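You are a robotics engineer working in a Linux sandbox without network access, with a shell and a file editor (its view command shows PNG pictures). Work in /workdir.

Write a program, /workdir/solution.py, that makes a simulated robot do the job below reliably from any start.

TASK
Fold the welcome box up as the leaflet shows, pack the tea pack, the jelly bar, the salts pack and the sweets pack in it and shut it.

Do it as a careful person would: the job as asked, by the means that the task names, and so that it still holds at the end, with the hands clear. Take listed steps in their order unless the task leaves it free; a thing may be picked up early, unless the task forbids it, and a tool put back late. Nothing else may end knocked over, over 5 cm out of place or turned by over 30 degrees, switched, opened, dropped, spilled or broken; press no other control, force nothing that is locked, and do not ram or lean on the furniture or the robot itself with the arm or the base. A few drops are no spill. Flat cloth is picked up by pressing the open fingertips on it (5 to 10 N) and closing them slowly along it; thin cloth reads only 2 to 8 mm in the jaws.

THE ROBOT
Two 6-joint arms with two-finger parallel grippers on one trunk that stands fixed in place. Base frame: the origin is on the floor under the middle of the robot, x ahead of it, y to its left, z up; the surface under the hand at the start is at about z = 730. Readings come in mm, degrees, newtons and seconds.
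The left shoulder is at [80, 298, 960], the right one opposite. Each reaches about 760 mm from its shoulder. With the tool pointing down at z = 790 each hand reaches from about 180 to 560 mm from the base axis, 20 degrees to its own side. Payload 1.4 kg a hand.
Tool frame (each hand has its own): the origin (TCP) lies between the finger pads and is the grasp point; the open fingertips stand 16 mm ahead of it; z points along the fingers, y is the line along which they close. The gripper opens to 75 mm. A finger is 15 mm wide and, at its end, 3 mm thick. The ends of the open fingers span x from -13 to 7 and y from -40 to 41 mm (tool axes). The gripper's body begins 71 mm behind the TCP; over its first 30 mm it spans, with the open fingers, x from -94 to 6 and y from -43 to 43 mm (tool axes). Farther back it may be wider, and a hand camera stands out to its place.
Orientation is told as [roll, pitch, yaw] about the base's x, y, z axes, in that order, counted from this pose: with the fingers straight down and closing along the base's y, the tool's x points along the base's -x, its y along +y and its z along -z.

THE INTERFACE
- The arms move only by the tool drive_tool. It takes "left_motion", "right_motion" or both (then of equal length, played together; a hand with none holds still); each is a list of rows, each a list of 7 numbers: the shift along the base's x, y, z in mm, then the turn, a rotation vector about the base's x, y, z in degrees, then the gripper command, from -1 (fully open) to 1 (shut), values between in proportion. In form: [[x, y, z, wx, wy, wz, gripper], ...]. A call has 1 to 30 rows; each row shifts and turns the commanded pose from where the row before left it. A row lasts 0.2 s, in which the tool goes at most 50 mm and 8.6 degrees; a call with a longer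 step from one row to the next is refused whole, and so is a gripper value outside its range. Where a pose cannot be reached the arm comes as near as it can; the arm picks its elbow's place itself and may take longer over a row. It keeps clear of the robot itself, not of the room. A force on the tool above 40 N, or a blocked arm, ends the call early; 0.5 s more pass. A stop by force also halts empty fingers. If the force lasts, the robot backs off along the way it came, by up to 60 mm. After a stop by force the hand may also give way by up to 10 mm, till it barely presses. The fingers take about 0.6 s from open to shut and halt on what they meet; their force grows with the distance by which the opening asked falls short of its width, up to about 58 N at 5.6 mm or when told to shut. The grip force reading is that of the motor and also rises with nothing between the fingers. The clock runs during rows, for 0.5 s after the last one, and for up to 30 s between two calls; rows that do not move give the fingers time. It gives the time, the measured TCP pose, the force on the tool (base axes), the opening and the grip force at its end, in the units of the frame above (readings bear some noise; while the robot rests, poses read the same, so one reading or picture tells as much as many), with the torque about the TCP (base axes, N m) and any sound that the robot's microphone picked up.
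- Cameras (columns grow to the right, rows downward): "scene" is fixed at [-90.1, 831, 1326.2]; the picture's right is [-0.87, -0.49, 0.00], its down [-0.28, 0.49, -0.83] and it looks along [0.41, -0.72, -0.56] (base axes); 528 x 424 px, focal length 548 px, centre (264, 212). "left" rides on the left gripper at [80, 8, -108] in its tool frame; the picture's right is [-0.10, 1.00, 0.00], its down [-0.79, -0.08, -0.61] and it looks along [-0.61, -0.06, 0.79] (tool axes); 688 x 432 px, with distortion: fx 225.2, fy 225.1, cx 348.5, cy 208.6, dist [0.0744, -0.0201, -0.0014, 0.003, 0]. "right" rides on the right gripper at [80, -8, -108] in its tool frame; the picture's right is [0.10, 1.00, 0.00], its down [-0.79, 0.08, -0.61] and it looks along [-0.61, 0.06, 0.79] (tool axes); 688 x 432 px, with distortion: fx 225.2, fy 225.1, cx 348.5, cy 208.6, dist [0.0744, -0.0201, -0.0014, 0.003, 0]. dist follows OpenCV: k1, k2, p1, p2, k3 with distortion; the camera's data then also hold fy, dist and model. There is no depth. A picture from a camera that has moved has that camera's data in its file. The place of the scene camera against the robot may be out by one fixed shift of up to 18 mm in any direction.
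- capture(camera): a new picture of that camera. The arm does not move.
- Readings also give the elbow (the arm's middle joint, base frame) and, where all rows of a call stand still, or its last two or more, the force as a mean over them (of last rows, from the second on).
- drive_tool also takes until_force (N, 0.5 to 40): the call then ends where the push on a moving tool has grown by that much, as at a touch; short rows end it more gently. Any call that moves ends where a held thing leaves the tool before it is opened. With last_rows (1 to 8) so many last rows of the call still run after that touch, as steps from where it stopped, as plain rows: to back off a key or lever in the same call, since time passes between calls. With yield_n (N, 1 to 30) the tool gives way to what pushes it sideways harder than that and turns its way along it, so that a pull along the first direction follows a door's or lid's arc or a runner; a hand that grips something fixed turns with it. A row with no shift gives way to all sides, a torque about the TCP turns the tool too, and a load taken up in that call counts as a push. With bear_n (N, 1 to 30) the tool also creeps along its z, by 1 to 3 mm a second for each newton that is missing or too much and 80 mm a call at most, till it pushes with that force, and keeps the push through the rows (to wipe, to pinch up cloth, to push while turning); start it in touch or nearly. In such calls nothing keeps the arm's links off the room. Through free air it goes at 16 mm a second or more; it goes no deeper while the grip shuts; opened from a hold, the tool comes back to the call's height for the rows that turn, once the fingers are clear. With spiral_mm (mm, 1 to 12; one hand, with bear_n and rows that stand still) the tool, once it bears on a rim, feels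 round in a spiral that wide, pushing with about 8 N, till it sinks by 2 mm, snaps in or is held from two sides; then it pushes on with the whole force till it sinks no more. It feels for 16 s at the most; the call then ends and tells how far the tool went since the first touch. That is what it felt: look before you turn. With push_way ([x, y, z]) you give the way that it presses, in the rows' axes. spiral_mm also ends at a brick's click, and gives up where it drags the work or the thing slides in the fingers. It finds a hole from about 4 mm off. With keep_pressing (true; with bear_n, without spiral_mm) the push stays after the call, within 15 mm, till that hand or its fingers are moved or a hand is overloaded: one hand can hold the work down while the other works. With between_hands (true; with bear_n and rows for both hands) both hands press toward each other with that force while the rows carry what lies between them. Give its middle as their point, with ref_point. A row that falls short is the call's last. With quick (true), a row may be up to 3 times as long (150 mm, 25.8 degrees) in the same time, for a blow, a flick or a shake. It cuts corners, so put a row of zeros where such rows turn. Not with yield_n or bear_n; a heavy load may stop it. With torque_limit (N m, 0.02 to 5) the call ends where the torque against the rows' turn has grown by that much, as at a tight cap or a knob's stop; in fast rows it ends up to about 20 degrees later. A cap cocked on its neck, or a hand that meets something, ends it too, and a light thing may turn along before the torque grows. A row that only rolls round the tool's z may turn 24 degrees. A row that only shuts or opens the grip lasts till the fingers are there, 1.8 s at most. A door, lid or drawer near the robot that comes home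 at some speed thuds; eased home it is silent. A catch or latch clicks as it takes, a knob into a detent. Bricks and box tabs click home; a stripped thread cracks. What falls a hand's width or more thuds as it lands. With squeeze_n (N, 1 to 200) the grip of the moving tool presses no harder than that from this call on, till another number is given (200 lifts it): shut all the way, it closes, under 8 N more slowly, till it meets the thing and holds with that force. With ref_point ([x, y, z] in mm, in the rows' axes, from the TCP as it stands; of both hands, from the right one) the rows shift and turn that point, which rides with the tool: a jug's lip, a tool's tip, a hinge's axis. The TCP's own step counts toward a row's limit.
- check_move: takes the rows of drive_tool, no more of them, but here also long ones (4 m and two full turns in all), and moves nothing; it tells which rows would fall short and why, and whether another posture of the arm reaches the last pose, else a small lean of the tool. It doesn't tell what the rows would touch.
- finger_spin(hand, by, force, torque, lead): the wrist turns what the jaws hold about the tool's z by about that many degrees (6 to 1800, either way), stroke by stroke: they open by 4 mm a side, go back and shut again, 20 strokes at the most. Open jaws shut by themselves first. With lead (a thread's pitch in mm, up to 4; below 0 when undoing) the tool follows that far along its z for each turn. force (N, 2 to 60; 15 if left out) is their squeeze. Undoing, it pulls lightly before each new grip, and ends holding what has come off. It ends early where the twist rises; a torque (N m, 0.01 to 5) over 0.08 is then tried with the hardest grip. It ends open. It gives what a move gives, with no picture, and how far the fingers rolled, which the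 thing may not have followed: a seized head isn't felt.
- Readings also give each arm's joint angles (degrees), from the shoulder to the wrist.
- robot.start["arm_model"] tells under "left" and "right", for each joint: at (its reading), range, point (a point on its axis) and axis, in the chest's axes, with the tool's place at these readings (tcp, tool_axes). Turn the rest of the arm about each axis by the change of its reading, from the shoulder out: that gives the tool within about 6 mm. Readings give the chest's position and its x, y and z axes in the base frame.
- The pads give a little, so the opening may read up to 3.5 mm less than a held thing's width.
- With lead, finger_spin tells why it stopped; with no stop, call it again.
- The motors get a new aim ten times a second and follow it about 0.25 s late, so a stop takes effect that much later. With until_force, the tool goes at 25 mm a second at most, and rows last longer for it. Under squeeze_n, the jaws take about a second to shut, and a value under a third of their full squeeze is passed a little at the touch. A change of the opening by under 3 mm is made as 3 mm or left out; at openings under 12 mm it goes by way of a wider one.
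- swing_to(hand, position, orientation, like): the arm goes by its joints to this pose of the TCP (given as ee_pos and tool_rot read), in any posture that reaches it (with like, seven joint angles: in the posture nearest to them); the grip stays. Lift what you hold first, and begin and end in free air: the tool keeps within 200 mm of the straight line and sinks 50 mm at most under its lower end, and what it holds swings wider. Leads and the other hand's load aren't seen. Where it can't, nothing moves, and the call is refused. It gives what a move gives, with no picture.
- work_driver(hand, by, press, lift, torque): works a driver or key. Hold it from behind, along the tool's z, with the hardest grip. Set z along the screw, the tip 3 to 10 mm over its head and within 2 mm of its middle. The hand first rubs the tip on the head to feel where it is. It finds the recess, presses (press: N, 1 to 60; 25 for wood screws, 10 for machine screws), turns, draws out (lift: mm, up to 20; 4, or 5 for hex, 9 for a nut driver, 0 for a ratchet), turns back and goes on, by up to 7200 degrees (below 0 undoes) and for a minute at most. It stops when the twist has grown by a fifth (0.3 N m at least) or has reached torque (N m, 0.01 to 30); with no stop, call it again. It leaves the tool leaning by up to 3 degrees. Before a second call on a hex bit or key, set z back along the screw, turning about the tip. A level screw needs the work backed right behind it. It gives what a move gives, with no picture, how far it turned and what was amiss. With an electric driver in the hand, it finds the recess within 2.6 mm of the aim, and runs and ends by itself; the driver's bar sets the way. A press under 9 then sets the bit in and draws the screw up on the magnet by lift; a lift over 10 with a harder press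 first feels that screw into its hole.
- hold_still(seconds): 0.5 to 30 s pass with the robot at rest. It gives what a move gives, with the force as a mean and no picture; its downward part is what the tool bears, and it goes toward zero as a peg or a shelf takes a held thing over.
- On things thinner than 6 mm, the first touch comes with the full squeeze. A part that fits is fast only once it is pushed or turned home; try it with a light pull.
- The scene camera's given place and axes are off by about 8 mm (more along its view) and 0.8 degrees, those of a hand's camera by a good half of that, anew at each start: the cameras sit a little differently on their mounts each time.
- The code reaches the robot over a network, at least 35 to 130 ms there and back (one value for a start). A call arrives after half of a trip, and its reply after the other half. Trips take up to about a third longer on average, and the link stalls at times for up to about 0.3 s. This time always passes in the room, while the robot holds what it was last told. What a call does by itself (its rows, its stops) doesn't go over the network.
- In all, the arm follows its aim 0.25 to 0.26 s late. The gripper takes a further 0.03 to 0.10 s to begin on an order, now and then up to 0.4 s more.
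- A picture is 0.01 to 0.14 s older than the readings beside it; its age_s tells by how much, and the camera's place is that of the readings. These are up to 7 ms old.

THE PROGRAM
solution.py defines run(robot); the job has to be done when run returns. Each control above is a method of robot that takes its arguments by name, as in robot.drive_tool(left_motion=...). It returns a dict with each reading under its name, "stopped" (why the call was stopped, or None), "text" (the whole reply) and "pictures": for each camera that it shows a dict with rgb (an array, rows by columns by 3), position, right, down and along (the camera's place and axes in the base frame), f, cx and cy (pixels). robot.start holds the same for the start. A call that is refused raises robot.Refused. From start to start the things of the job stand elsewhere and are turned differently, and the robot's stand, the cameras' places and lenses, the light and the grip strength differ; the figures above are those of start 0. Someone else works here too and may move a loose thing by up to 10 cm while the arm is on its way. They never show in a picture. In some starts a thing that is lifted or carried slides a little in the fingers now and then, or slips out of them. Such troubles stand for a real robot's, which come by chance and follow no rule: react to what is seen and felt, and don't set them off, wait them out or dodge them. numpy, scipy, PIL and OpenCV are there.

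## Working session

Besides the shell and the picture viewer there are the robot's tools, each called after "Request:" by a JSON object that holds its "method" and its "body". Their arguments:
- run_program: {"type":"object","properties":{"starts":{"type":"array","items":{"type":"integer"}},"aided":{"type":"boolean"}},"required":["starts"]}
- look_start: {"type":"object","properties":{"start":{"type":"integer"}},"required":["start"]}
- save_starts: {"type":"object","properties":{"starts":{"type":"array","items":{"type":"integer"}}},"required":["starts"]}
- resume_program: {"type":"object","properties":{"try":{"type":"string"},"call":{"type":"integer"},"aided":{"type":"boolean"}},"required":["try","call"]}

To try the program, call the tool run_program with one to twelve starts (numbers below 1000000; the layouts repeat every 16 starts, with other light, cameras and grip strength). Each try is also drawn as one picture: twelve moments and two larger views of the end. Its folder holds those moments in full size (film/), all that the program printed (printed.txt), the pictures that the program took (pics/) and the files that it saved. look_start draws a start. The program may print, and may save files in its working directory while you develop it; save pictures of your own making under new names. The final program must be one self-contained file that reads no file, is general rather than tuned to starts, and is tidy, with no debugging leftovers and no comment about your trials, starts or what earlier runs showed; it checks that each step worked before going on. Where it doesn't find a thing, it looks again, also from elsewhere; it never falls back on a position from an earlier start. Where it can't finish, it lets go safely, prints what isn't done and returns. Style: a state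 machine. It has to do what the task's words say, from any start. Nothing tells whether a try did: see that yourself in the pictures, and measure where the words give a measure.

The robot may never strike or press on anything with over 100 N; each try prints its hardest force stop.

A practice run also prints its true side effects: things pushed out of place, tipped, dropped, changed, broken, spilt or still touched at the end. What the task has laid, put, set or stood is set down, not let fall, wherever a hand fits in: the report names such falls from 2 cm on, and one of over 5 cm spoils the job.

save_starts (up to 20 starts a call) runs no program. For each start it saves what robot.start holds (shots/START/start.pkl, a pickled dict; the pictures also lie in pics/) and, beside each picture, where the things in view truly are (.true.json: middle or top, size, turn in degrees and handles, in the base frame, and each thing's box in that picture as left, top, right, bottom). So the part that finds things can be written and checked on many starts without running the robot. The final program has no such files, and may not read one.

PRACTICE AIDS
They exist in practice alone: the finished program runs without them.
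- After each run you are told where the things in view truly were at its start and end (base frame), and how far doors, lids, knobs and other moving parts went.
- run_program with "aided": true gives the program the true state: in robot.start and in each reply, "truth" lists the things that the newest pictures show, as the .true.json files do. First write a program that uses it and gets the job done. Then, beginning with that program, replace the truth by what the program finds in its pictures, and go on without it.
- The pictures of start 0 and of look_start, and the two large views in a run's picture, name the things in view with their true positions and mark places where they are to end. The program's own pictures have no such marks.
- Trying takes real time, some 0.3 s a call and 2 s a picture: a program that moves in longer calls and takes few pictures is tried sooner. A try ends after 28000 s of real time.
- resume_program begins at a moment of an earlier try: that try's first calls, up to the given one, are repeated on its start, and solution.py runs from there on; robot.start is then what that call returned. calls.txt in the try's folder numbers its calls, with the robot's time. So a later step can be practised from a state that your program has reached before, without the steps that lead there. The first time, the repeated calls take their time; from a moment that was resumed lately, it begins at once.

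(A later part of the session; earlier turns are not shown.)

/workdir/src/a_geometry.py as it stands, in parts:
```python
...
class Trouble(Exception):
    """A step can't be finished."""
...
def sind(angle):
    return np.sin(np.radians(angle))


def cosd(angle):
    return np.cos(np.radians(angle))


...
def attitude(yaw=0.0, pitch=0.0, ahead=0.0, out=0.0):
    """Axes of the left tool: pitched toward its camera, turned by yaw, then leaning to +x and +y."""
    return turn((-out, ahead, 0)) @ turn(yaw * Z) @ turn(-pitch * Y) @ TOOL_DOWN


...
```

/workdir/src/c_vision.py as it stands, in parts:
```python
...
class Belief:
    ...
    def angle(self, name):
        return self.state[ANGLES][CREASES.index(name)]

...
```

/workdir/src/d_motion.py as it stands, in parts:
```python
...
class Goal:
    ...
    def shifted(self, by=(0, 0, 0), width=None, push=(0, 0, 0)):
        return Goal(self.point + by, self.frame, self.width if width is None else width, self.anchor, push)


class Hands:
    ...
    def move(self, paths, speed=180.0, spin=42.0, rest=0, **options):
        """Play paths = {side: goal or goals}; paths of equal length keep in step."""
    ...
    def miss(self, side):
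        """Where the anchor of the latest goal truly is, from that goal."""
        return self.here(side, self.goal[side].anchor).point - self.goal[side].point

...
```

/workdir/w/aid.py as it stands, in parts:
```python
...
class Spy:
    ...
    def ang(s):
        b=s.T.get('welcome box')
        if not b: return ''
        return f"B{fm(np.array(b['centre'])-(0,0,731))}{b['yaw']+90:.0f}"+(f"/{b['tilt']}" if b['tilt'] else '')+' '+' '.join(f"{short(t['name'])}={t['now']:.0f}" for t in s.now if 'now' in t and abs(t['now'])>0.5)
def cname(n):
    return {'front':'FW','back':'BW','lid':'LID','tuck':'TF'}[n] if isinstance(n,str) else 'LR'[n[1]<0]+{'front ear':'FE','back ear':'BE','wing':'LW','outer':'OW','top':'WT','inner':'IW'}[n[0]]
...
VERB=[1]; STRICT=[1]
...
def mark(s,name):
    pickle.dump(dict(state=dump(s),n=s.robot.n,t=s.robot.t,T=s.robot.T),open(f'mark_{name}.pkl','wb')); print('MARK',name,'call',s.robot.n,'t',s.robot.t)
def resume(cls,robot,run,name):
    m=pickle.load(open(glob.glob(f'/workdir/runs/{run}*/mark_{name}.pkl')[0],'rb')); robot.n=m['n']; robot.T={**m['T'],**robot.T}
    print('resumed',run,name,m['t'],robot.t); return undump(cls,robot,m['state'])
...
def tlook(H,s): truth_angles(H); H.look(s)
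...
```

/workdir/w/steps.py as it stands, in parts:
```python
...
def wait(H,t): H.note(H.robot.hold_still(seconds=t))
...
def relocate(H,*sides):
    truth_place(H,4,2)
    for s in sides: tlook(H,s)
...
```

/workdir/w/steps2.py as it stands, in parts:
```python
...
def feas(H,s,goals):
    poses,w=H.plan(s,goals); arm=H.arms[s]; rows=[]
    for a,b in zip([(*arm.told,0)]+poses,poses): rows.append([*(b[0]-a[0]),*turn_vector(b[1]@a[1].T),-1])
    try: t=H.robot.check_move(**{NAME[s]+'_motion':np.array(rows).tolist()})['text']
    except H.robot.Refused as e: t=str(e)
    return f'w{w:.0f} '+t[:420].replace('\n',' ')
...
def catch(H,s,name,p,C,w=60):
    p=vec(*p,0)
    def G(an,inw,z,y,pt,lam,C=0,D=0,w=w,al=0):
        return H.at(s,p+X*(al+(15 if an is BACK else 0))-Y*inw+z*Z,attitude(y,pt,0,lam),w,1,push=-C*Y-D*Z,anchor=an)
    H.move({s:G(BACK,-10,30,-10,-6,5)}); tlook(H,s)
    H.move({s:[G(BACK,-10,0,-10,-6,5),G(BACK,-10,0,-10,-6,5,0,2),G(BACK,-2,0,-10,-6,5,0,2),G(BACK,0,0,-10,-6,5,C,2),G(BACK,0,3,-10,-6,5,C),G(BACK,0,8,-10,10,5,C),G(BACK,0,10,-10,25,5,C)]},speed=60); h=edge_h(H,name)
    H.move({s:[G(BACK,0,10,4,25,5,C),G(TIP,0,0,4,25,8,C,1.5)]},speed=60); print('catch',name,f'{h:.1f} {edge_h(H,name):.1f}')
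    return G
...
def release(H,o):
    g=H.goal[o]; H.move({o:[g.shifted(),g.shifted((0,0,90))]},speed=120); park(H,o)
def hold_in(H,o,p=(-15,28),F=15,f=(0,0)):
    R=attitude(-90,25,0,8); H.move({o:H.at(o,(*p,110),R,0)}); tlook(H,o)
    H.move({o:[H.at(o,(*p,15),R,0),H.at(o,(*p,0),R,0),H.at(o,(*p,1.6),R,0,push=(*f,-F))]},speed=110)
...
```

View /workdir/w/t.png

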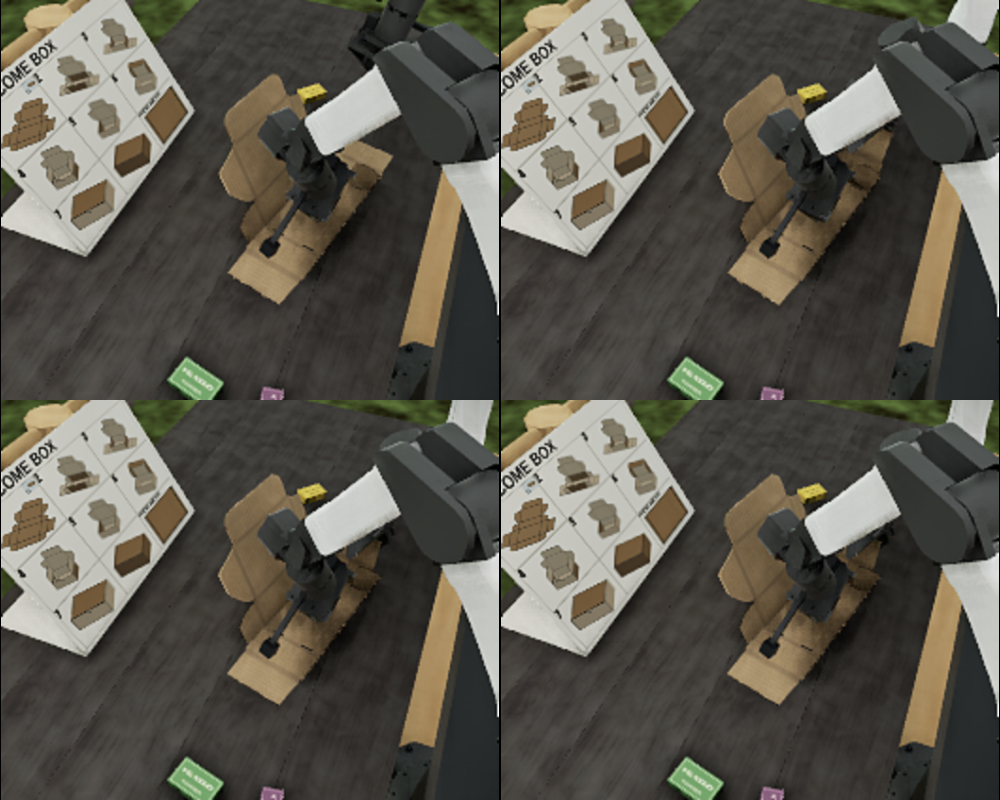

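```bash
cd /workdir; cat >> w/steps2.py <<'EOF'
def chain_point(a,phi,r,off=1.0):
    d=lambda t: vec(cosd(t),sind(t))
    return vec(93,.8)+57*d(a)+5*d(a+phi/2)+r*d(a+phi)+off*d(a+phi-90)
def roll_side(H,s,x=-15,a0=49,r=40):
    def A(p,lean,w,f=(0,0),pitch=25): return H.at(s,vec(x,*p),attitude(0,pitch,0,lean),w,-1,push=(0,*f))
    def K(a,phi,lean,w=None,f=0):
        p=chain_point(a,phi,r)
        if w is None: w=(94.5-p[0])/cosd(lean)
        return A(p,lean,w,f*vec(cosd(a+phi+90),sind(a+phi+90)))
    g=H.goal[s]; H.move({s:[A((205,85),55,70),A((215,55),58,0)]})
    H.move({s:[A(chain_point(a0,0,r,14),58,0)]},speed=100)
    H.move({s:[K(a0+10,8,58,0,.3),K(72,22,55,10,.6)]},speed=70)
    H.move({s:[K(84,40,48,35,1),K(90,62,36,52,1.3)]},speed=70)
    H.move({s:[K(90,78,28,None,1.5),K(90,95,18,None,1.5)]},speed=50)
    H.move({s:[K(90,112,9,None,1.5),K(90,130,2,None,1.2)]},speed=50)
    H.move({s:[K(90,145,0,None,1),K(90,160,0,None,.5)]},speed=40)
    H.move({s:[K(90,172,0)]},speed=30,rest=2)
    G=lambda w,z=19: H.at(s,vec(x,90.5,z),attitude(0,25,0,0),w)
    H.move({s:G(4)},rest=3); H.move({s:G(0)},rest=3); print('pinched',H.robot.ang())
    H.move({s:G(24)},rest=2); H.move({s:G(24,100)},speed=100); tlook(H,s); print('rest',H.robot.ang())
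EOF
cat > solution.py <<'EOF'
import sys; sys.path.insert(0,'/workdir/w')
from steps2 import *
@main
def run(robot,st):
    H=resume(Hands,robot,'036_start13','s1'); VERB[0]=1
    s,o=RIGHT,LEFT
    roll_side(H,s); mark(H,'s2')
EOF
```

```text
(no output)
```

Request:
{"method": "resume_program", "body": {"try": "036_start13", "call": 121, "aided": true}}

```text
start 13: the program ran to its end; ended at 220 s after 9 calls; force stops 0; side effects: welcome box right inner is still touched; picture: runs/037_start13/film.png
truly, at the start (base frame, mm): welcome box middle [361.0, -5.0, 731.0], turned -91.0 degrees; tea pack middle [442.0, 287.0, 738.0], turned -10.0 degrees; welcome box inside top [365.0, -6.0, 732.0], turned -91.0 degrees; jelly bar middle [342.0, 247.0, 738.0], turned -78.0 degrees; salts pack middle [350.0, -344.0, 738.0], turned 119.0 degrees; sweets pack middle [513.0, -325.0, 738.0], turned 50.0 degrees; welcome box right wall top middle [358.0, -158.0, 731.0], turned to 0.0 degrees (shut 90.0, open 0.0); welcome box right outer wall middle [359.0, -127.0, 731.0], turned to -0.0 degrees (shut 90.0, open 0.0); welcome box right inner wall middle [358.0, -189.0, 731.0], turned to 0.0 degrees (shut 90.0, open 0.0); welcome box right back ear middle [442.0, -122.0, 731.0], turned to 0.0 degrees (shut 90.0, open 0.0); welcome box right front ear middle [276.0, -120.0, 731.0], turned to -0.0 degrees (shut 90.0, open 0.0); welcome box left front ear middle [280.0, 111.0, 731.0], turned to -0.0 degrees (shut 90.0, open 0.0); welcome box left outer wall middle [363.0, 116.0, 731.0], turned to -0.0 degrees (shut 90.0, open 0.0); welcome box left wall top middle [363.0, 147.0, 731.0], turned to 0.0 degrees (shut 90.0, open 0.0); welcome box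 left inner wall middle [364.0, 178.0, 731.0], turned to 0.0 degrees (shut 90.0, open 0.0); welcome box back wall middle [445.0, -7.0, 731.0], turned to -0.0 degrees (shut 90.0, open 0.0)
truly, at the end (base frame, mm): welcome box middle [396.0, -5.0, 731.0], turned -103.0 degrees; tea pack middle [453.0, 377.0, 738.0], turned -11.0 degrees; welcome box inside top [400.0, -6.0, 732.0], turned -103.0 degrees; jelly bar middle [342.0, 379.0, 738.0], turned -78.0 degrees; sweets pack middle [513.0, -325.0, 738.0], turned 50.0 degrees; welcome box right wall top middle [384.0, -61.0, 776.0], turned to 80.7 degrees (shut 90.0, open 0.0); welcome box right outer wall middle [379.0, -79.0, 754.0], turned to 125.5 degrees (shut 90.0, open 0.0); welcome box right inner wall middle [390.0, -34.0, 764.0], turned to -1.4 degrees (shut 90.0, open 0.0); welcome box right front ear middle [322.0, -58.0, 759.0], turned to 157.4 degrees (shut 90.0, open 0.0); welcome box front wall middle [329.0, 11.0, 756.0], turned to 61.1 degrees (shut 90.0, open 0.0); welcome box right back ear middle [441.0, -85.0, 759.0], turned to 156.3 degrees (shut 90.0, open 0.0); welcome box back wall middle [465.0, -20.0, 756.0], turned to 59.4 degrees (shut 90.0, open 0.0); welcome box left outer wall middle [424.0, 114.0, 731.0], turned to 0.5 degrees (shut 90.0, open 0.0); welcome box left front ear middle [354.0, 123.0, 754.0], turned to -1.1 degrees (shut 90.0, open 0.0); welcome box left back ear middle [490.0, 92.0, 754.0], turned to -1.1 degrees (shut 90.0, open 0.0); welcome box left wall top middle [430.0, 144.0, 732.0], turned to 0.5 degrees (shut 90.0, open 0.0)
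truly, parts that move: welcome box right wall top turns from 90 (shut) to 0 (open) degrees: 0 at the start, -0.2 to 97.3 on the way, 80.7 at the end; welcome box right outer wall turns from 90 (shut) to 0 (open) degrees: -0 at the start, -0 to 126.1 on the way, 125.5 at the end; welcome box right inner wall turns from 90 (shut) to 0 (open) degrees: 0 at the start, -1.8 to 12.7 on the way, -1.4 at the end; welcome box right back ear turns from 90 (shut) to 0 (open) degrees: 0 at the start, 0 to 163.6 on the way, 156.3 at the end; welcome box right front ear turns from 90 (shut) to 0 (open) degrees: -0 at the start, -0 to 164.6 on the way, 157.4 at the end; welcome box left front ear turns from 90 (shut) to 0 (open) degrees: -0 at the start, -1.1 to -0 on the way, -1.1 at the end; welcome box left outer wall turns from 90 (shut) to 0 (open) degrees: -0 at the start, -0 to 0.5 on the way, 0.5 at the end; welcome box left wall top turns from 90 (shut) to 0 (open) degrees: 0 at the start, 0 to 0.5 on the way, 0.5 at the end
```

```bash
cd /workdir; cat runs/037*/out.txt
```

```text
resumed 036_start13 s1 206.2 206.3
122 r(-15 217 54) e(-1 -2 -1) F(-1 0 1) [lF(1 -1 12)] B(394 -7 0)-13 FW=74 BW=63 LFE=-1 LBE=-1 ROW=42 RFE=82
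123 r(-16 171 67) e(-1 0 -1) F(0 1 0) [lF(-1 -1 13)] B(394 -7 0)-13 FW=74 BW=63 ROW=42 LFE=-1 RFE=82 LBE=-1 RBE=85
124 r(-16 110 98) e(-2 -1 -2) F(0 0 -1) w10.1 [lF(1 0 13)] B(394 -7 0)-13 RIW=1 RWT=2 FW=74 ROW=80 RFE=86 BW=63 LFE=-1 RBE=85 LBE=-1
125 r(-17 56 83) e(-2 0 1) F(-1 0 0) w52.1 [lF(0 -1 14)] B(394 -7 0)-13 RWT=13 RIW=12 ROW=106 RFE=133 FW=71 RBE=123 BW=63 LFE=-1 LBE=-1
126 r(-15 47 62) e(1 2 3) F(0 1 2) w49.2 [lF(0 -1 13)] B(394 -7 0)-13 RWT=22 RIW=13 ROW=119 RFE=148 FW=68 RBE=142 BW=63 LFE=-1 LBE=-1
127 r(-12 46 43) e(5 10 8) F(-1 1 3) w37.2 [lF(0 0 14)] B(394 -7 0)-13 RWT=66 ROW=125 RIW=11 RFE=159 FW=65 RBE=157 BW=62 LFE=-1 LBE=-1
128 r(-11 50 37) e(9 22 15) F(-2 2 8) w21.1 [lF(0 0 12)] B(394 -7 0)-13 RWT=97 ROW=125 RIW=4 RFE=165 FW=63 RBE=164 BW=61 LFE=-1 LBE=-1
 !!  stopped in row 3 (right hand): the held thing left the tool; the commanded pose is now the measured one  off [67, 41]
  at stop [('(-15 28 4)', '(0 0 0)'), ('(-8 49 45)', '(0 1 2)')] B(396 -5 0)-13 RWT=86 ROW=126 RIW=-2 RFE=159 FW=61 RBE=158 BW=60 LFE=-1 LBE=-1
  after ['(0 1 0)', '(-1 0 1)']
Trouble stop ['run:7', 'roll_side:177', 'move:87']
```

```bash
cd /workdir; cat >> w/steps2.py <<'EOF'
def prefold(H,s,x=-15,r=17,top=132):
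    G=catch(H,s,cname(('inner',s)),(x,209),4.5,w=70)
    H.move({s:[G(TIP,0,3,0,25,28,3.5),G(TIP,6,5,0,25,54,2)]},speed=70); H.move({s:[G(TIP,38,8,0,25,54,1)]},speed=70)
    def P(a,d,w=0,finger=0,f=0,back=0):
        return H.at(s,vec(x,*chain_point(a,d-a,r+back,0)),attitude(0,25,0,90-d),w,finger,push=-f*Z)
    H.move({s:[P(4,36,w,1,f) for w,f in((45,0),(30,0),(15,.3),(0,.7))]},speed=25,rest=2)
    release(H,-s)
    print(feas(H,s,[P(8,d) for d in (60,90,110,120,130,140)]))
    H.move({s:[P(8,d,f=f) for d,f in((55,1),(75,1.5),(95,2))]},speed=70,spin=30)
    H.move({s:[P(10,d,f=f) for d,f in((115,2.5),(top,2.5))]},speed=70,spin=30); wait(H,3); print('peak',H.robot.ang())
    H.move({s:[P(a,top,f=f) for a,f in((35,1.5),(60,1))]},speed=70); wait(H,2); print('peak',H.robot.ang())
    H.move({s:[P(45,115),P(32,100)]},speed=70)
    H.move({s:[P(32,100,30),P(32,100,30,back=70)]}); relocate(H,s); print('rest',H.robot.ang())
def roll_side(H,s,x=-15,a0=30,r=42):
    def O(p,lean,w,f=(0,0)): return H.at(s,vec(x,*p),attitude(0,25,0,lean),w,1,push=(0,*f))
    def W(a,r=48,off=1.5): return 93+r*cosd(a)+off*sind(a),r*sind(a)-off*cosd(a)
    def K(phi,z,f=0,y=94.5):
        p=chain_point(90,phi,r); d=vec(y,z)-p
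        return O((y,z),np.degrees(np.arctan2(-d[1],d[0])),np.linalg.norm(d),f*vec(cosd(180+phi),sind(180+phi))+(-.8,0))
    H.move({s:[O((195,60),50,0),O((175,22),54,0),O(W(a0,42,10),54,0)]},speed=100)
    H.move({s:[O(W(a),54,0,(a-20)/50*vec(-sind(a),cosd(a))) for a in(40,55,70,82)]},speed=70)
    H.move({s:[O(W(84,50),54,w,(-1,0)) for w in(25,55)]},speed=50)
    H.move({s:[K(65,46,.3),K(85,44,.7),K(100,40,1)]},speed=50)
    H.move({s:[K(115,34,1.3),K(130,29,1.3)]},speed=50)
    H.move({s:[K(145,24,1),K(160,20,.5)]},speed=40)
    G=lambda w,z=19: H.at(s,vec(x,90.5,z),attitude(0,25,0,0),w)
    H.move({s:G(12)},speed=30,rest=2)
    H.move({s:G(0)},rest=4); print('pinched',H.robot.ang())
    H.move({s:G(24)},rest=2); H.move({s:G(24,100)},speed=100); tlook(H,s); print('rest',H.robot.ang())
EOF
cat > solution.py <<'EOF'
import sys; sys.path.insert(0,'/workdir/w')
from steps2 import *
@main
def run(robot,st):
    H=resume(Hands,robot,'035_start13','e'); VERB[0]=1
    s,o=RIGHT,LEFT
    prefold(H,s); hold_in(H,o); mark(H,'s1'); roll_side(H,s); mark(H,'s2')
EOF
```

```text
(no output)
```

Request:
{"method": "resume_program", "body": {"try": "035_start13", "call": 109, "aided": true}}

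```text
start 13: the program ran to its end; ended at 254 s after 32 calls; force stops 0; side effects: welcome box is still touched; welcome box right inner is still touched; picture: runs/038_start13/film.png
truly, at the start (base frame, mm): welcome box middle [361.0, -5.0, 731.0], turned -91.0 degrees; tea pack middle [442.0, 287.0, 738.0], turned -10.0 degrees; welcome box inside top [365.0, -6.0, 732.0], turned -91.0 degrees; jelly bar middle [342.0, 247.0, 738.0], turned -78.0 degrees; salts pack middle [350.0, -344.0, 738.0], turned 119.0 degrees; sweets pack middle [513.0, -325.0, 738.0], turned 50.0 degrees; welcome box right wall top middle [358.0, -158.0, 731.0], turned to 0.0 degrees (shut 90.0, open 0.0); welcome box right outer wall middle [359.0, -127.0, 731.0], turned to -0.0 degrees (shut 90.0, open 0.0); welcome box right inner wall middle [358.0, -189.0, 731.0], turned to 0.0 degrees (shut 90.0, open 0.0); welcome box right back ear middle [442.0, -122.0, 731.0], turned to 0.0 degrees (shut 90.0, open 0.0); welcome box right front ear middle [276.0, -120.0, 731.0], turned to -0.0 degrees (shut 90.0, open 0.0); welcome box left front ear middle [280.0, 111.0, 731.0], turned to -0.0 degrees (shut 90.0, open 0.0); welcome box left outer wall middle [363.0, 116.0, 731.0], turned to -0.0 degrees (shut 90.0, open 0.0); welcome box left wall top middle [363.0, 147.0, 731.0], turned to 0.0 degrees (shut 90.0, open 0.0); welcome box left inner wall middle [364.0, 178.0, 731.0], turned to 0.0 degrees (shut 90.0, open 0.0); welcome box back wall middle [445.0, -7.0, 731.0], turned to -0.0 degrees (shut 90.0, open 0.0)
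truly, at the end (base frame, mm): welcome box middle [400.0, 15.0, 731.0], turned -103.0 degrees; tea pack middle [453.0, 377.0, 738.0], turned -11.0 degrees; welcome box inside top [404.0, 14.0, 732.0], turned -103.0 degrees; jelly bar middle [342.0, 379.0, 738.0], turned -78.0 degrees; salts pack middle [350.0, -344.0, 738.0], turned 119.0 degrees; sweets pack middle [513.0, -325.0, 738.0], turned 50.0 degrees; welcome box right inner wall middle [374.0, -99.0, 805.0], turned to 64.2 degrees (shut 90.0, open 0.0); welcome box front wall middle [338.0, 29.0, 758.0], turned to 74.7 degrees (shut 90.0, open 0.0); welcome box right wall top middle [371.0, -111.0, 779.0], turned to 1.5 degrees (shut 90.0, open 0.0); welcome box right front ear middle [341.0, -68.0, 763.0], turned to 82.2 degrees (shut 90.0, open 0.0); welcome box back wall middle [467.0, -1.0, 757.0], turned to 64.5 degrees (shut 90.0, open 0.0); welcome box left outer wall middle [428.0, 134.0, 731.0], turned to 0.8 degrees (shut 90.0, open 0.0); welcome box right outer wall middle [375.0, -93.0, 754.0], turned to 53.1 degrees (shut 90.0, open 0.0); welcome box left front ear middle [364.0, 142.0, 757.0], turned to -1.0 degrees (shut 90.0, open 0.0); welcome box right back ear middle [424.0, -86.0, 766.0], turned to 84.6 degrees (shut 90.0, open 0.0); welcome box left back ear middle [493.0, 112.0, 755.0], turned to -1.1 degrees (shut 90.0, open 0.0)
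truly, parts that move: welcome box right wall top turns from 90 (shut) to 0 (open) degrees: 0 at the start, -0.1 to 14.3 on the way, 1.5 at the end; welcome box right outer wall turns from 90 (shut) to 0 (open) degrees: -0 at the start, -0 to 91.3 on the way, 53.1 at the end; welcome box right inner wall turns from 90 (shut) to 0 (open) degrees: 0 at the start, -0.1 to 109.3 on the way, 64.2 at the end; welcome box right back ear turns from 90 (shut) to 0 (open) degrees: 0 at the start, 0 to 92.1 on the way, 84.6 at the end; welcome box right front ear turns from 90 (shut) to 0 (open) degrees: -0 at the start, -0 to 102.3 on the way, 82.2 at the end; welcome box left front ear turns from 90 (shut) to 0 (open) degrees: -0 at the start, -1.1 to -0 on the way, -1 at the end; welcome box left outer wall turns from 90 (shut) to 0 (open) degrees: -0 at the start, -0 to 0.8 on the way, 0.8 at the end; welcome box left wall top turns from 90 (shut) to 0 (open) degrees: 0 at the start, 0 to 1.9 on the way, 1.2 at the end
```

```bash
cd /workdir; cat runs/038*/out.txt | sed 's/ LFE=-1//; s/ LBE=-1//'
```

```text
resumed 035_start13 e 187.7 187.8
110 r(-3 218 29) e(-3 2 -1) F(0 0 1) w70.3 [lF(0 -2 12)] B(394 -8 0)-13 FW=75 BW=63 RFE=82 RBE=85
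111  look r 116/163 d (3 -1 -1) P (396 -6 731 -12) FW~75 BW~63 RFE~82 RBE~85 RLW~-20 | B(394 -8 0)-13 FW=75 BW=63 RFE=82 RBE=85
112 r(-4 207 8) e(-4 3 -2) F(0 -2 0) w70.8 [lF(0 0 13)] B(394 -7 0)-13 RIW=1 RWT=1 FW=75 ROW=2 RFE=82 BW=63 RBE=85
113 r(-18 207 0) e(-2 2 0) F(-2 -4 3) w70.8 [lF(1 1 13)] B(394 -7 0)-13 RIW=2 RWT=2 FW=75 RFE=82 BW=63 RBE=85
catch RIW 6.1 5.2
114 r(-16 201 7) e(-1 2 2) F(0 1 -2) w70.3 [lF(0 0 14)] B(394 -7 0)-13 RIW=2 RWT=2 FW=75 ROW=5 BW=63 RFE=82 RBE=85
115 r(-17 172 8) e(-2 0 0) F(0 1 1) w70.3 [lF(0 -1 13)] B(395 -7 0)-13 RIW=5 RWT=6 FW=75 ROW=11 RFE=82 BW=63 RBE=85
116 r(-16 165 18) e(0 3 2) F(2 2 0) w1.2 [lF(0 0 12)] B(395 -8 0)-12 RIW=13 RWT=12 FW=75 ROW=10 RFE=82 BW=63 RBE=84
117 l(-16 30 89) e(-1 3 -3) F(2 0 -1) B(395 -9 0)-12 RIW=13 RWT=12 ROW=9 RFE=82 FW=75 RBE=84 BW=63
118 l(-11 214 131) e(-1 0 1) F(-1 0 0) w60.0 B(395 -9 0)-12 RIW=13 RWT=13 ROW=9 RFE=82 RBE=84 RLW=-18
w0 every row is in reach
120 r(-19 153 27) e(-4 -1 -3) F(-1 0 0) w1.2 B(393 -8 1)-13/1 RIW=69 RWT=14 ROW=11 RFE=82 RBE=84 RLW=-18 FW=75
121 r(-15 134 30) e(1 5 2) F(-3 -1 4) w1.2 B(401 -2 0)-14 RIW=102 RWT=12 ROW=16 RFE=102 RBE=84 FW=75 RLW=-18 BW=63
peak B(401 -2 0)-14 RIW=102 RWT=12 ROW=16 RFE=102 RBE=84 FW=75 RLW=-18 BW=63
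123 r(-16 108 64) e(-1 2 -4) F(0 0 1) w1.2 B(406 21 17)-14/7 RIW=101 RWT=9 ROW=14 RFE=82 RBE=84 FW=75 RLW=-18 LIW=2
peak B(405 21 17)-14/7 RIW=101 RWT=9 ROW=14 RFE=82 RBE=84 FW=75 RLW=-18 LIW=2
125 r(-16 141 52) e(-1 0 0) F(1 0 -1) w1.2 B(396 1 13)-13/5 RIW=79 RWT=5 ROW=10 RFE=82 RBE=84 RLW=-18 LIW=2 LWT=2 FW=75
126 r(-17 128 120) e(-2 0 -1) F(0 0 -1) w30.0 B(399 12 0)-13 RIW=58 RFE=82 RBE=84 RWT=1 ROW=4 RLW=-18 LIW=1 LWT=1
127  look r 187/287 d (-2 -2 -3) P (399 13 731 -13) FW~75 BW~63 RFE~82 RBE~84 RLW~-18 ROW~4 RIW~58 | B(399 12 0)-13 RIW=58 RFE=82 RBE=84 RWT=1 ROW=4 RLW=-18 LIW=1 LWT=1
rest B(399 12 0)-13 RIW=58 RFE=82 RBE=84 RWT=1 ROW=4 RLW=-18 LIW=1 LWT=1
128 l(-15 29 111) e(1 1 1) F(0 0 1) B(399 12 0)-13 RIW=58 FW=75 RFE=82 RBE=84 RWT=1 BW=63 ROW=4 RLW=-18
129  look l 119/157 d (0 0 1) P (399 13 731 -13) FW~75 BW~63 RFE~82 RBE~84 RLW~-18 ROW~4 RIW~58 | B(399 12 0)-13 RIW=58 FW=75 RFE=82 RBE=84 RWT=1 BW=63 ROW=4 RLW=-18
130 l(-19 30 -1) e(-3 3 -2) F(0 0 15) B(399 12 0)-13 FW=75 BW=63 LOW=1 RIW=58 RFE=82 LWT=1 RBE=84 RWT=1
MARK s1 call 130 t 226.9
131 r(-17 149 2) e(-5 -14 -10) F(-5 -10 6) [lF(1 1 15)] B(399 14 0)-13 RWT=2 RIW=62 ROW=4 FW=75 RFE=82 BW=63 RBE=84
132 r(-16 102 46) e(-1 -1 -1) F(0 0 0) [lF(-1 0 15)] B(400 14 0)-13 ROW=77 RFE=85 RIW=57 FW=75 RBE=84 BW=63
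133 r(-18 100 47) e(-3 0 -2) F(-1 0 -1) w55.0 [lF(0 0 13)] B(400 14 0)-13 RIW=61 RWT=2 RFE=86 ROW=78 FW=75 RBE=85 BW=63
134 r(-16 92 42) e(0 3 2) F(-1 0 1) w49.0 [lF(1 -1 13)] B(400 14 0)-13 RIW=91 RWT=6 ROW=90 RFE=90 FW=75 RBE=90 BW=63
135 r(-15 90 40) e(1 5 11) F(-4 -2 9) w39.8 [lF(0 -1 13)] B(400 14 0)-13 RIW=105 RWT=6 ROW=91 RFE=94 FW=75 RBE=92 BW=63
136 r(-15 83 42) e(3 12 22) F(-7 -5 14) w34.8 [lF(0 -1 13)] B(400 14 0)-13 RIW=109 RWT=9 ROW=91 RFE=92 FW=75 RBE=91 BW=63
137 r(-14 75 43) e(5 15 24) F(-5 -4 16) w31.4 [lF(1 1 14)] B(400 14 0)-13 RWT=12 RIW=108 ROW=91 RFE=92 FW=75 RBE=91 BW=63
138 r(-14 75 42) e(5 14 23) F(-5 -2 14) w31.0 [lF(0 0 14)] B(400 14 0)-13 RWT=13 RIW=107 ROW=91 RFE=92 FW=75 RBE=91 BW=64
pinched B(400 14 0)-13 RWT=13 RIW=107 ROW=91 RFE=92 FW=75 RBE=91 BW=64
139 r(-14 75 42) e(5 14 23) F(-4 -3 16) w31.0 [lF(0 0 14)] B(400 14 0)-13 RWT=14 RIW=107 ROW=91 RFE=92 FW=75 RBE=90 BW=64
140 r(-18 90 97) e(-3 1 -3) F(-1 -1 -1) w24.5 [lF(1 0 12)] B(400 15 0)-13 RIW=64 FW=75 RWT=2 RFE=82 BW=64 LOW=1 ROW=53 RBE=85
141  look r 145/258 d (-1 -3 0) P (399 13 731 -13) FW~75 BW~64 LFE~-2 RFE~82 RBE~85 RLW~-18 ROW~53 RWT~2 RIW~64 | B(400 15 0)-13 RIW=64 FW=75 RWT=2 RFE=82 BW=64 LOW=1 ROW=53 RBE=85
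rest B(400 15 0)-13 RIW=64 FW=75 RWT=2 RFE=82 BW=64 LOW=1 ROW=53 RBE=85
MARK s2 call 141 t 253.5
```

```bash
cd /workdir; cat runs/033*/out.txt | sed 's/ LFE=-1//; s/ LBE=-1//' | cut -c1-150 | grep -v look | sed -n 8,70p; cat runs/033*/solution.py
```

```text
34 r(66 108 31) e(-6 -3 3) F(1 -1 0) w4.3 [lF(-2 1 18)] B(332 1 0)3 RBE=43 FW=1 BW=32
35 r(69 109 28) e(-3 -5 0) F(0 -1 -1) w1.2 [lF(-2 0 19)] B(333 1 0)3 RBE=37 FW=1 RLW=-1 BW=37
36 l(-31 36 69) e(0 1 -2) F(0 1 0) B(332 2 0)4 RBE=37 RLW=-1 FW=1 BW=37
37 l(-10 212 130) e(0 -3 0) F(-1 2 0) w60.0 B(332 2 0)4 RBE=37 RLW=-1 BW=37
38 r(60 107 31) e(-6 -1 2) F(-1 0 1) w1.2 B(339 5 5)14/5 RBE=23 RLW=-6 BW=53
39 r(56 106 30) e(-5 0 0) F(-1 0 1) w1.2 B(342 -19 6)33/5 RBE=21 RLW=-8 BW=73 LID=-4
40 r(38 99 31) e(-16 3 0) F(-2 0 2) w1.2 B(352 -16 8)39/4 RBE=20 RLW=-8 BW=95 LID=-4
w0 every row is in reach
42 r(24 98 18) e(-17 4 -7) F(1 -1 0) w1.2 B(355 10 3)24/2 RBE=5 ROW=-2 RLW=-29 BW=122 LBE=-2
43 r(23 98 20) e(-10 7 4) F(-3 -3 12) w1.7 B(365 18 8)19/6 RBE=-2 ROW=2 RLW=-36 RFE=2 BW=142 LBE=-2
peak B(368 18 10)18/6 RBE=-3 ROW=2 RLW=-37 RFE=2 LBE=-7 BW=142
45 r(52 108 32) e(0 -1 2) F(-1 0 0) w1.2 B(382 3 8)24/4 RBE=5 RLW=-29 RFE=1 BW=98
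46 r(62 110 31) e(1 -2 0) F(2 0 -1) w1.2 B(369 -5 8)28/5 RBE=11 RLW=-24 RFE=1 BW=78
47 r(70 153 74) e(1 -2 3) F(-3 0 0) w30.0 B(369 -5 0)28 RBE=11 RLW=-18 RFE=1 LWT=1
rest B(369 -5 0)28 RBE=11 RLW=-18 RFE=1 LWT=1
MARK b2 call 48 t 81.0
49 r(-59 191 77) e(1 -1 -3) F(1 0 0) w60.0 B(369 -5 0)28 RFE=1 RBE=11 RLW=-18 LWT=1
50 l(-23 35 79) e(2 1 -1) F(-1 1 0) B(369 -5 0)28 LID=-1 BW=75 FW=1 RFE=1
52 l(-30 39 -1) e(-6 2 -2) F(-1 -1 18) B(369 -5 0)28 FW=1 BW=75 LFE=1 LWT=1 RFE=1
53 r(-77 152 30) e(0 -2 0) F(0 0 -1) w60.0 [lF(0 -1 18)] B(369 -5 0)28 RFE=1 FW=1 BW=75 LFE=1 LWT=1
55 r(-76 136 8) e(-2 3 -2) F(3 -4 0) w60.5 [lF(-1 1 20)] B(369 -5 0)28 RFE=10 BW=75 LFE=1 LWT=1
56 r(-90 137 0) e(-1 4 0) F(2 -4 0) w60.5 [lF(-1 0 19)] B(369 -5 0)28 RFE=8 BW=75 LFE=1 LWT=1
catch RFE 8.6 7.0
57 r(-89 117 1) e(3 -2 0) F(2 -2 0) w60.0 [lF(-1 -1 17)] B(369 -5 0)28 RFE=17 BW=75 LFE=1 LWT=1
58 r(-82 114 13) e(8 -6 3) F(2 -4 2) w4.3 [lF(-1 0 18)] B(369 -5 0)28 RFE=26 BW=75 LFE=1 LWT=1
 !!  stopped in row 3 (right hand): the held thing left the tool; the commanded pose is now the measured one  off [116, 38]
63 r(-99 122 27) e(0 0 0) F(0 1 0) w3.8 B(367 -22 7)26/7 RFE=28 LFE=1 LWT=1 FW=2 BW=74
64 r(-67 104 36) e(4 3 8) F(0 1 2) w1.2 B(388 -1 5)19/5 RFE=37 FW=28 LFE=1 LOW=1 LWT=1 RBE=11 BW=70
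65 l(-30 56 84) e(0 2 -3) F(0 0 0) B(388 -1 5)19/5 RFE=37 FW=28 LFE=1 LOW=1 RBE=11 LWT=1 BW=70
66 l(-9 214 131) e(1 -1 1) F(0 -1 0) w59.8 B(388 -1 5)19/5 RFE=37 FW=28 RBE=11 LFE=1 LWT=1
67 r(-47 102 36) e(2 3 4) F(-1 -1 2) w1.2 B(406 -8 4)-13/2 RFE=45 ROW=-4 RWT=-1 RIW=-1 RBE=11 FW=76 RLW=-18 BW=70 LFE=1
peak B(406 -8 4)-13/2 RFE=45 ROW=-4 RWT=-1 RIW=-1 RBE=11 FW=76 RLW=-18 BW=70 LFE=1
69 r(-70 105 29) e(-1 0 0) F(0 0 -1) w1.2 B(420 -13 0)-12 RFE=40 RBE=11 FW=42 RLW=-18 BW=70 LFE=1
70 r(-74 139 65) e(-1 -1 -1) F(-1 1 0) w30.0 B(421 -14 0)-11 RFE=23 RBE=11 FW=41 RLW=-18 LFE=1 BW=70
rest B(421 -14 0)-11 RFE=23 RBE=11 FW=41 RLW=-18 LFE=1 BW=70
MARK f1 call 71 t 123.4
w0 every row is in reach
73 r(-86 157 74) e(0 -1 -1) F(0 0 1) w50.2 B(421 -14 0)-11 RFE=23 RBE=11 FW=41 LFE=1 RLW=-18 BW=70 LWT=1
75 r(-71 107 28) e(-2 0 0) F(-1 0 1) w50.2 B(421 -14 0)-11 RFE=23 FW=41 RBE=11 LFE=1 BW=70 RLW=-18
76 r(-65 104 33) e(4 2 5) F(0 0 0) w1.0 B(430 -11 1)-12/1 RFE=13 FW=56 RBE=11 BW=70 LFE=1 RLW=-18
77 r(-60 105 32) e(4 1 2) F(0 0 0) w1.0 B(415 -10 0)-14 RFE=7 FW=70 RBE=11 RLW=-18 BW=70 LFE=1
78 r(-55 106 33) e(4 1 2) F(1 0 0) w1.0 B(403 -12 0)-19 RFE=4 RBE=11 FW=84 RLW=-18 BW=71 LFE=1
79 r(-44 102 36) e(8 4 5) F(0 0 1) w1.0 B(393 -10 2)-23/1 RFE=7 RBE=11 FW=97 RLW=-18 BW=71 LFE=1
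w0 every row is in reach
81 r(-33 103 27) e(6 3 1) F(0 -1 2) w1.0 B(380 3 0)-13 RFE=-1 RBE=11 FW=124 RLW=-18 BW=71
82 r(-24 102 31) e(7 4 16) F(-2 -1 11) w1.2 B(382 2 9)-14/8 RFE=-1 ROW=1 RBE=11 FW=141 RLW=-18 BW=70
peak B(381 2 9)-14/7 RFE=-3 ROW=2 RBE=11 FW=142 RLW=-18 BW=69 LFE=-5
84 r(-50 105 33) e(2 2 2) F(1 -1 0) w1.0 B(374 1 0)-13 RFE=-2 ROW=1 RBE=11 FW=100 RLW=-18 BW=69
85 r(-64 102 32) e(-3 5 2) F(0 0 1) w1.0 B(394 -8 3)-13/2 RFE=10 ROW=2 RBE=11 FW=83 RLW=-18 BW=69
86 r(-69 151 71) e(0 0 -1) F(1 1 0) w30.0 B(395 -8 0)-13 RFE=10 RBE=11 RLW=-18 FW=82 BW=69
rest B(395 -8 0)-13 RFE=10 RBE=11 RLW=-18 FW=82 BW=69
MARK f2 call 87 t 150.7
import sys; sys.path.insert(0,'/workdir/w')
from steps2 import *
@main
def run(robot,st):
    H=resume(Hands,robot,'023_start13','flat'); VERB[0]=0
    s,o=RIGHT,LEFT
    H.move({s:H.at(s,(60,190,80),attitude(0,10),60)}); holder(H,o,(-30,35),attitude(-90,25,-10,10),17,(0,1.5)); VERB[0]=1
    back_wall(H,s); mark(H,'b2')
    H.move({s:H.at(s,(-60,190,80),attitude(0,10),60)}); holder(H,o,(-25,35),attitude(-90,25,0,10),17,(0,1.5))
    front_wall(H,s); mark(H,'f2')
```

```bash
cd /workdir; cat >> w/steps2.py <<'EOF'
def chain_pt(a,t,i,r,off=1.0):
    d=lambda t: vec(cosd(t),sind(t))
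    return vec(93,.8)+57*d(a)+5*d(a+t)+r*d(a+t+i)+off*d(a+t+i-90)
def roll_side(H,s,x=-15,a0=45,r=45):
    def A(p,lean,w,f=(0,0),pitch=25): return H.at(s,vec(x,*p),attitude(0,pitch,0,lean),w,-1,push=(0,*f))
    def K(a,t,i,lean,w=None,f=0,r=r):
        p=chain_pt(a,t,i,r)
        if w is None: w=(94.5-p[0])/cosd(lean)
        return A(p,lean,w,f*vec(cosd(a+t+i+90),sind(a+t+i+90)))
    H.move({s:[A((205,85),55,70),A((215,55),58,0)]})
    H.move({s:[A(chain_pt(a0,0,0,r,14),58,0)]},speed=100)
    H.move({s:[K(a0+10,0,0,58,0,.3),K(72,2,2,55,0,.6),K(88,5,4,50,0,1)]},speed=70)
    for k in ((98,12,10,45,10,2),(100,25,12,42,25,2.5),(98,42,12,36,45,2.5),(95,60,12,28,55,2.5),(92,75,16,18,None,2.5)):
        H.move({s:K(*k)},speed=50)
    for k in ((90,78,32,8,None,2.5,43),(90,78,50,2,None,2.5,42),(90,80,66,0,None,2,41),(90,82,80,0,None,1,40)):
        H.move({s:K(*k)},speed=40)
    G=lambda w,z=19: H.at(s,vec(x,90.5,z),attitude(0,25,0,0),w)
    H.move({s:G(12)},speed=30,rest=2)
    H.move({s:G(0)},rest=4); print('pinched',H.robot.ang()); mark(H,'p')
    H.move({s:H.goal[s].shifted(push=-8*Z)},rest=4,speed=40); H.move({s:G(0)},speed=40)
    H.move({s:G(24)},rest=2); H.move({s:G(24,100)},speed=100); tlook(H,s); print('rest',H.robot.ang())
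EOF
cat > solution.py <<'EOF'
import sys; sys.path.insert(0,'/workdir/w')
from steps2 import *
@main
def run(robot,st):
    H=resume(Hands,robot,'036_start13','s1'); VERB[0]=1
    s,o=RIGHT,LEFT
    roll_side(H,s); mark(H,'s2')
EOF
cat > w/o.sh <<'EOF'
#!/bin/bash
# o.sh run [filter]
for f in /workdir/runs/$1*/out.txt; do echo "== $f"; sed -E 's/ [LR][A-Z][A-Z]=-?[12]\b//g; s/ \[[lr]F\([^]]*\]//' $f | grep -vE "${2:-^resumed}"; done; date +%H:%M
EOF
chmod +x w/o.sh
```

```text
(no output)
```

Request:
{"method": "resume_program", "body": {"try": "036_start13", "call": 121, "aided": true}}

```text
start 13: the program ran to its end; ended at 231 s after 19 calls; force stops 0; side effects: welcome box is still touched; welcome box right inner is still touched; picture: runs/039_start13/film.png
truly, at the start (base frame, mm): welcome box middle [361.0, -5.0, 731.0], turned -91.0 degrees; tea pack middle [442.0, 287.0, 738.0], turned -10.0 degrees; welcome box inside top [365.0, -6.0, 732.0], turned -91.0 degrees; jelly bar middle [342.0, 247.0, 738.0], turned -78.0 degrees; salts pack middle [350.0, -344.0, 738.0], turned 119.0 degrees; sweets pack middle [513.0, -325.0, 738.0], turned 50.0 degrees; welcome box right wall top middle [358.0, -158.0, 731.0], turned to 0.0 degrees (shut 90.0, open 0.0); welcome box right outer wall middle [359.0, -127.0, 731.0], turned to -0.0 degrees (shut 90.0, open 0.0); welcome box right inner wall middle [358.0, -189.0, 731.0], turned to 0.0 degrees (shut 90.0, open 0.0); welcome box right back ear middle [442.0, -122.0, 731.0], turned to 0.0 degrees (shut 90.0, open 0.0); welcome box right front ear middle [276.0, -120.0, 731.0], turned to -0.0 degrees (shut 90.0, open 0.0); welcome box left front ear middle [280.0, 111.0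, 731.0], turned to -0.0 degrees (shut 90.0, open 0.0); welcome box left outer wall middle [363.0, 116.0, 731.0], turned to -0.0 degrees (shut 90.0, open 0.0); welcome box left wall top middle [363.0, 147.0, 731.0], turned to 0.0 degrees (shut 90.0, open 0.0); welcome box left inner wall middle [364.0, 178.0, 731.0], turned to 0.0 degrees (shut 90.0, open 0.0); welcome box back wall middle [445.0, -7.0, 731.0], turned to -0.0 degrees (shut 90.0, open 0.0)
truly, at the end (base frame, mm): welcome box middle [395.0, -6.0, 731.0], turned -102.0 degrees; tea pack middle [453.0, 377.0, 738.0], turned -11.0 degrees; welcome box inside top [399.0, -7.0, 732.0], turned -102.0 degrees; jelly bar middle [342.0, 379.0, 738.0], turned -78.0 degrees; salts pack middle [350.0, -344.0, 738.0], turned 119.0 degrees; sweets pack middle [513.0, -325.0, 738.0], turned 50.0 degrees; welcome box right inner wall middle [377.0, -90.0, 815.0], turned to 33.7 degrees (shut 90.0, open 0.0); welcome box right wall top middle [373.0, -106.0, 790.0], turned to 10.6 degrees (shut 90.0, open 0.0); welcome box front wall middle [330.0, 8.0, 757.0], turned to 67.0 degrees (shut 90.0, open 0.0); welcome box right front ear middle [332.0, -87.0, 765.0], turned to 87.7 degrees (shut 90.0, open 0.0); welcome box right outer wall middle [374.0, -102.0, 759.0], turned to 81.0 degrees (shut 90.0, open 0.0); welcome box left outer wall middle [421.0, 113.0, 731.0], turned to 0.3 degrees (shut 90.0, open 0.0); welcome box back wall middle [464.0, -22.0, 755.0], turned to 58.6 degrees (shut 90.0, open 0.0); welcome box left front ear middle [354.0, 121.0, 756.0], turned to -1.1 degrees (shut 90.0, open 0.0); welcome box right back ear middle [423.0, -106.0, 767.0], turned to 88.3 degrees (shut 90.0, open 0.0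); welcome box left back ear middle [489.0, 91.0, 754.0], turned to -1.1 degrees (shut 90.0, open 0.0)
truly, parts that move: welcome box right wall top turns from 90 (shut) to 0 (open) degrees: 0 at the start, -0.2 to 29.3 on the way, 10.6 at the end; welcome box right outer wall turns from 90 (shut) to 0 (open) degrees: -0 at the start, -0 to 130 on the way, 81 at the end; welcome box right inner wall turns from 90 (shut) to 0 (open) degrees: 0 at the start, -0.1 to 68 on the way, 33.7 at the end; welcome box right back ear turns from 90 (shut) to 0 (open) degrees: 0 at the start, 0 to 156.3 on the way, 88.3 at the end; welcome box right front ear turns from 90 (shut) to 0 (open) degrees: -0 at the start, -0 to 158 on the way, 87.7 at the end; welcome box left front ear turns from 90 (shut) to 0 (open) degrees: -0 at the start, -1.1 to -0 on the way, -1.1 at the end; welcome box left outer wall turns from 90 (shut) to 0 (open) degrees: -0 at the start, -0 to 0.4 on the way, 0.3 at the end; welcome box left wall top turns from 90 (shut) to 0 (open) degrees: 0 at the start, 0 to 0.5 on the way, 0.5 at the end
```

```bash
cd /workdir; w/o.sh 039
```

```text
== /workdir/runs/039_start13/out.txt
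122 r(-15 217 54) e(-1 -2 -1) F(0 0 2) B(394 -7 0)-13 FW=74 BW=63 ROW=42 RFE=82
123 r(-17 179 65) e(-2 0 -1) F(-1 0 0) B(394 -7 0)-13 FW=74 BW=63 ROW=42 RFE=82
124 r(-16 89 107) e(-1 1 0) F(1 -1 0) B(394 -7 0)-13 RIW=3 RWT=3 FW=74 RFE=90 BW=63 ROW=90 RBE=90
125 r(-17 61 102) e(-2 1 1) F(-2 -1 0) w10.1 B(394 -7 0)-13 RIW=11 RWT=12 FW=74 RFE=117 ROW=98 BW=63 RBE=106
126 r(-17 47 95) e(-2 2 2) F(-1 0 1) w25.0 B(394 -7 0)-13 RIW=14 RWT=20 FW=74 RFE=125 ROW=101 BW=63 RBE=113
127 r(-18 42 83) e(-3 1 0) F(0 0 3) w45.1 B(394 -7 0)-13 RIW=14 RWT=25 ROW=106 RFE=132 FW=71 RBE=122 BW=63
128 r(-18 38 71) e(-2 2 0) F(-1 -1 2) w55.2 B(394 -7 0)-13 RWT=29 RIW=20 ROW=109 RFE=136 FW=70 RBE=129 BW=63
129 r(-16 37 61) e(0 4 3) F(-1 0 4) w55.2 B(394 -7 0)-13 RWT=23 RIW=45 ROW=109 RFE=136 FW=69 RBE=127 BW=63
130 r(-16 41 54) e(0 7 8) F(-3 0 7) w47.3 B(394 -7 0)-13 RWT=18 RIW=65 ROW=108 RFE=132 FW=68 RBE=124 BW=62
131 r(-15 42 53) e(3 12 19) F(-2 0 11) w40.3 B(394 -7 0)-13 RWT=17 RIW=66 ROW=108 RFE=133 FW=68 RBE=126 BW=62
132 r(-13 47 53) e(5 17 27) F(-6 1 18) w32.2 B(395 -7 0)-13 RWT=17 RIW=67 ROW=108 RFE=133 FW=68 RBE=126 BW=62
133 r(-12 53 51) e(7 21 31) F(-5 0 15) w21.8 B(395 -7 0)-13 RWT=15 RIW=68 ROW=113 RFE=139 FW=68 RBE=136 BW=66
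134 r(-9 52 45) e(14 36 26) F(-4 2 9) w11.5 B(395 -7 0)-12 RWT=17 RIW=48 ROW=130 RFE=158 FW=58 RBE=156 BW=57
135 r(-14 88 23) e(2 2 4) F(0 -1 1) B(395 -7 0)-12 ROW=106 RWT=10 RFE=119 RIW=34 FW=58 RBE=116 BW=51
pinched B(395 -7 0)-12 ROW=106 RWT=10 RFE=119 RIW=34 FW=58 RBE=116 BW=51
MARK p call 135 t 223.8
136 r(-34 109 3) e(-23 -14 -16) F(-1 -1 1) B(395 -6 0)-12 RFE=106 ROW=97 RWT=10 FW=65 RIW=34 RBE=102 BW=55
137 r(-22 97 14) e(-8 -5 -5) F(0 -2 0) B(395 -6 0)-12 ROW=101 RFE=117 RWT=10 FW=67 RIW=34 RBE=110 BW=58
138 r(-22 102 14) e(-9 -10 -5) F(-1 0 0) w24.0 B(395 -6 0)-12 ROW=109 RFE=132 RWT=11 FW=67 RIW=34 RBE=124 BW=58
139 r(-17 92 97) e(-2 -1 -3) F(0 -1 -1) w24.0 B(395 -6 0)-12 RIW=34 RWT=11 FW=67 RFE=88 ROW=81 BW=59 RBE=88
140  look r 195/247 d (0 -1 0) P (396 -5 731 -12) FW~67 BW~59 RFE~88 RBE~88 RLW~-20 ROW~81 RWT~11 RIW~34 | B(395 -6 0)-12 RIW=34 RWT=11 FW=67 RFE=88 ROW=81 BW=59 RBE=88
rest B(395 -6 0)-12 RIW=34 RWT=11 FW=67 RFE=88 ROW=81 BW=59 RBE=88
MARK s2 call 140 t 230.6
12:35
```

```bash
cd /workdir; cat >> w/steps2.py <<'EOF'
def nudge(H,s,end,top=94):
    a0=H.belief.angle('back' if end>0 else 'front'); r,y=(118,108) if end>0 else (44,68)
    def A(a,off=0,up=0,out=0):
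        return H.at(s,vec(end*(56+r*cosd(a)+off),y+out,r*sind(a)+up),attitude(-90,40,end*(90-a)*.6),50,end,anchor=TIP)
    g=A(a0,25,30,45) if end>0 else A(a0,15,45,20)
    H.move({s:[g,A(a0,25 if end>0 else 15)]})
    H.move({s:[A(a) for a in np.linspace(a0,top,3)]},speed=80,rest=2)
    H.move({s:[A(80,15),A(80,15,40,45)]}); print('nudge',H.robot.ang())
def raise_side(H,s,x=-15,r=48):
    G=catch(H,s,cname(('inner',s)),(x,209),4.5,w=70)
    H.move({s:[G(TIP,0,3,0,25,28,3.5),G(TIP,6,5,0,25,54,2)]},speed=70); H.move({s:[G(TIP,45,6,0,25,54,1)]},speed=70)
    def A(a,f=0,out=0):
        t=vec(0,-sind(a),cosd(a)); return H.at(s,vec(x,93+r*cosd(a)+out,r*sind(a))-1.5*t,attitude(0,25,0,np.interp(a,[25,90],[54,30])),70,1,push=f*t)
    H.move({s:[A(a,.5+a/50) for a in (15,30,45,60,75)]},speed=70,rest=4)
    H.move({s:[A(55),A(35),A(30,0,60)]},speed=110); tlook(H,s); print('rest',H.robot.ang())
def roll_side(H,s,x=-15,a0=36,r=45):
    def A(p,lean,w,f=(0,0),pitch=25): return H.at(s,vec(x,*p),attitude(0,pitch,0,lean),w,-1,push=(0,*f))
    def K(a,t,i,lean,w=None,f=0,r=r):
        p=chain_pt(a,t,i,r)
        if w is None: w=(94.5-p[0])/cosd(lean)
        return A(p,lean,w,f*vec(cosd(a+t+i+90),sind(a+t+i+90)))
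    H.move({s:[A((215,85),55,70),A((220,45),58,0)]})
    H.move({s:[A(chain_pt(a0,0,0,r,14),58,0)]},speed=100)
    H.move({s:[K(a0+15,0,0,58,0,.3),K(72,2,2,55,0,.6),K(88,5,4,50,0,1)]},speed=70)
    for k in ((93,12,10,45,10,2),(94,28,12,42,25,2.5),(93,45,12,36,45,2.5),(92,62,12,28,55,2.5),(91,75,16,18,None,2.5)):
        H.move({s:K(*k)},speed=50)
    for k in ((90,78,32,8,None,2.5,43),(90,78,50,2,None,2.5,42),(90,80,66,0,None,2,41),(90,82,80,0,None,1,40)):
        H.move({s:K(*k)},speed=40)
        if np.linalg.norm(H.miss(s))>20: raise Trouble('jam')
    G=lambda w,z=19: H.at(s,vec(x,90.5,z),attitude(0,25,0,0),w)
    H.move({s:G(12)},speed=30,rest=2)
    H.move({s:G(0)},rest=4); print('pinched',H.robot.ang()); mark(H,'p')
    H.move({s:H.goal[s].shifted(push=-8*Z)},rest=4,speed=40); H.move({s:G(0)},speed=40)
    H.move({s:G(24)},rest=2); H.move({s:G(24,100)},speed=100); tlook(H,s); print('rest',H.robot.ang())
EOF
cat > solution.py <<'EOF'
import sys; sys.path.insert(0,'/workdir/w')
from steps2 import *
@main
def run(robot,st):
    H=resume(Hands,robot,'035_start13','e'); VERB[0]=1
    s,o=RIGHT,LEFT
    nudge(H,s,1); nudge(H,s,-1); mark(H,'n'); H.move({s:H.at(s,(-10,215,90),attitude(0,10,0,10),70)}); VERB[0]=0
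    raise_side(H,s); mark(H,'s1'); VERB[0]=1; roll_side(H,s); mark(H,'s2')
EOF
```

```text
(no output)
```

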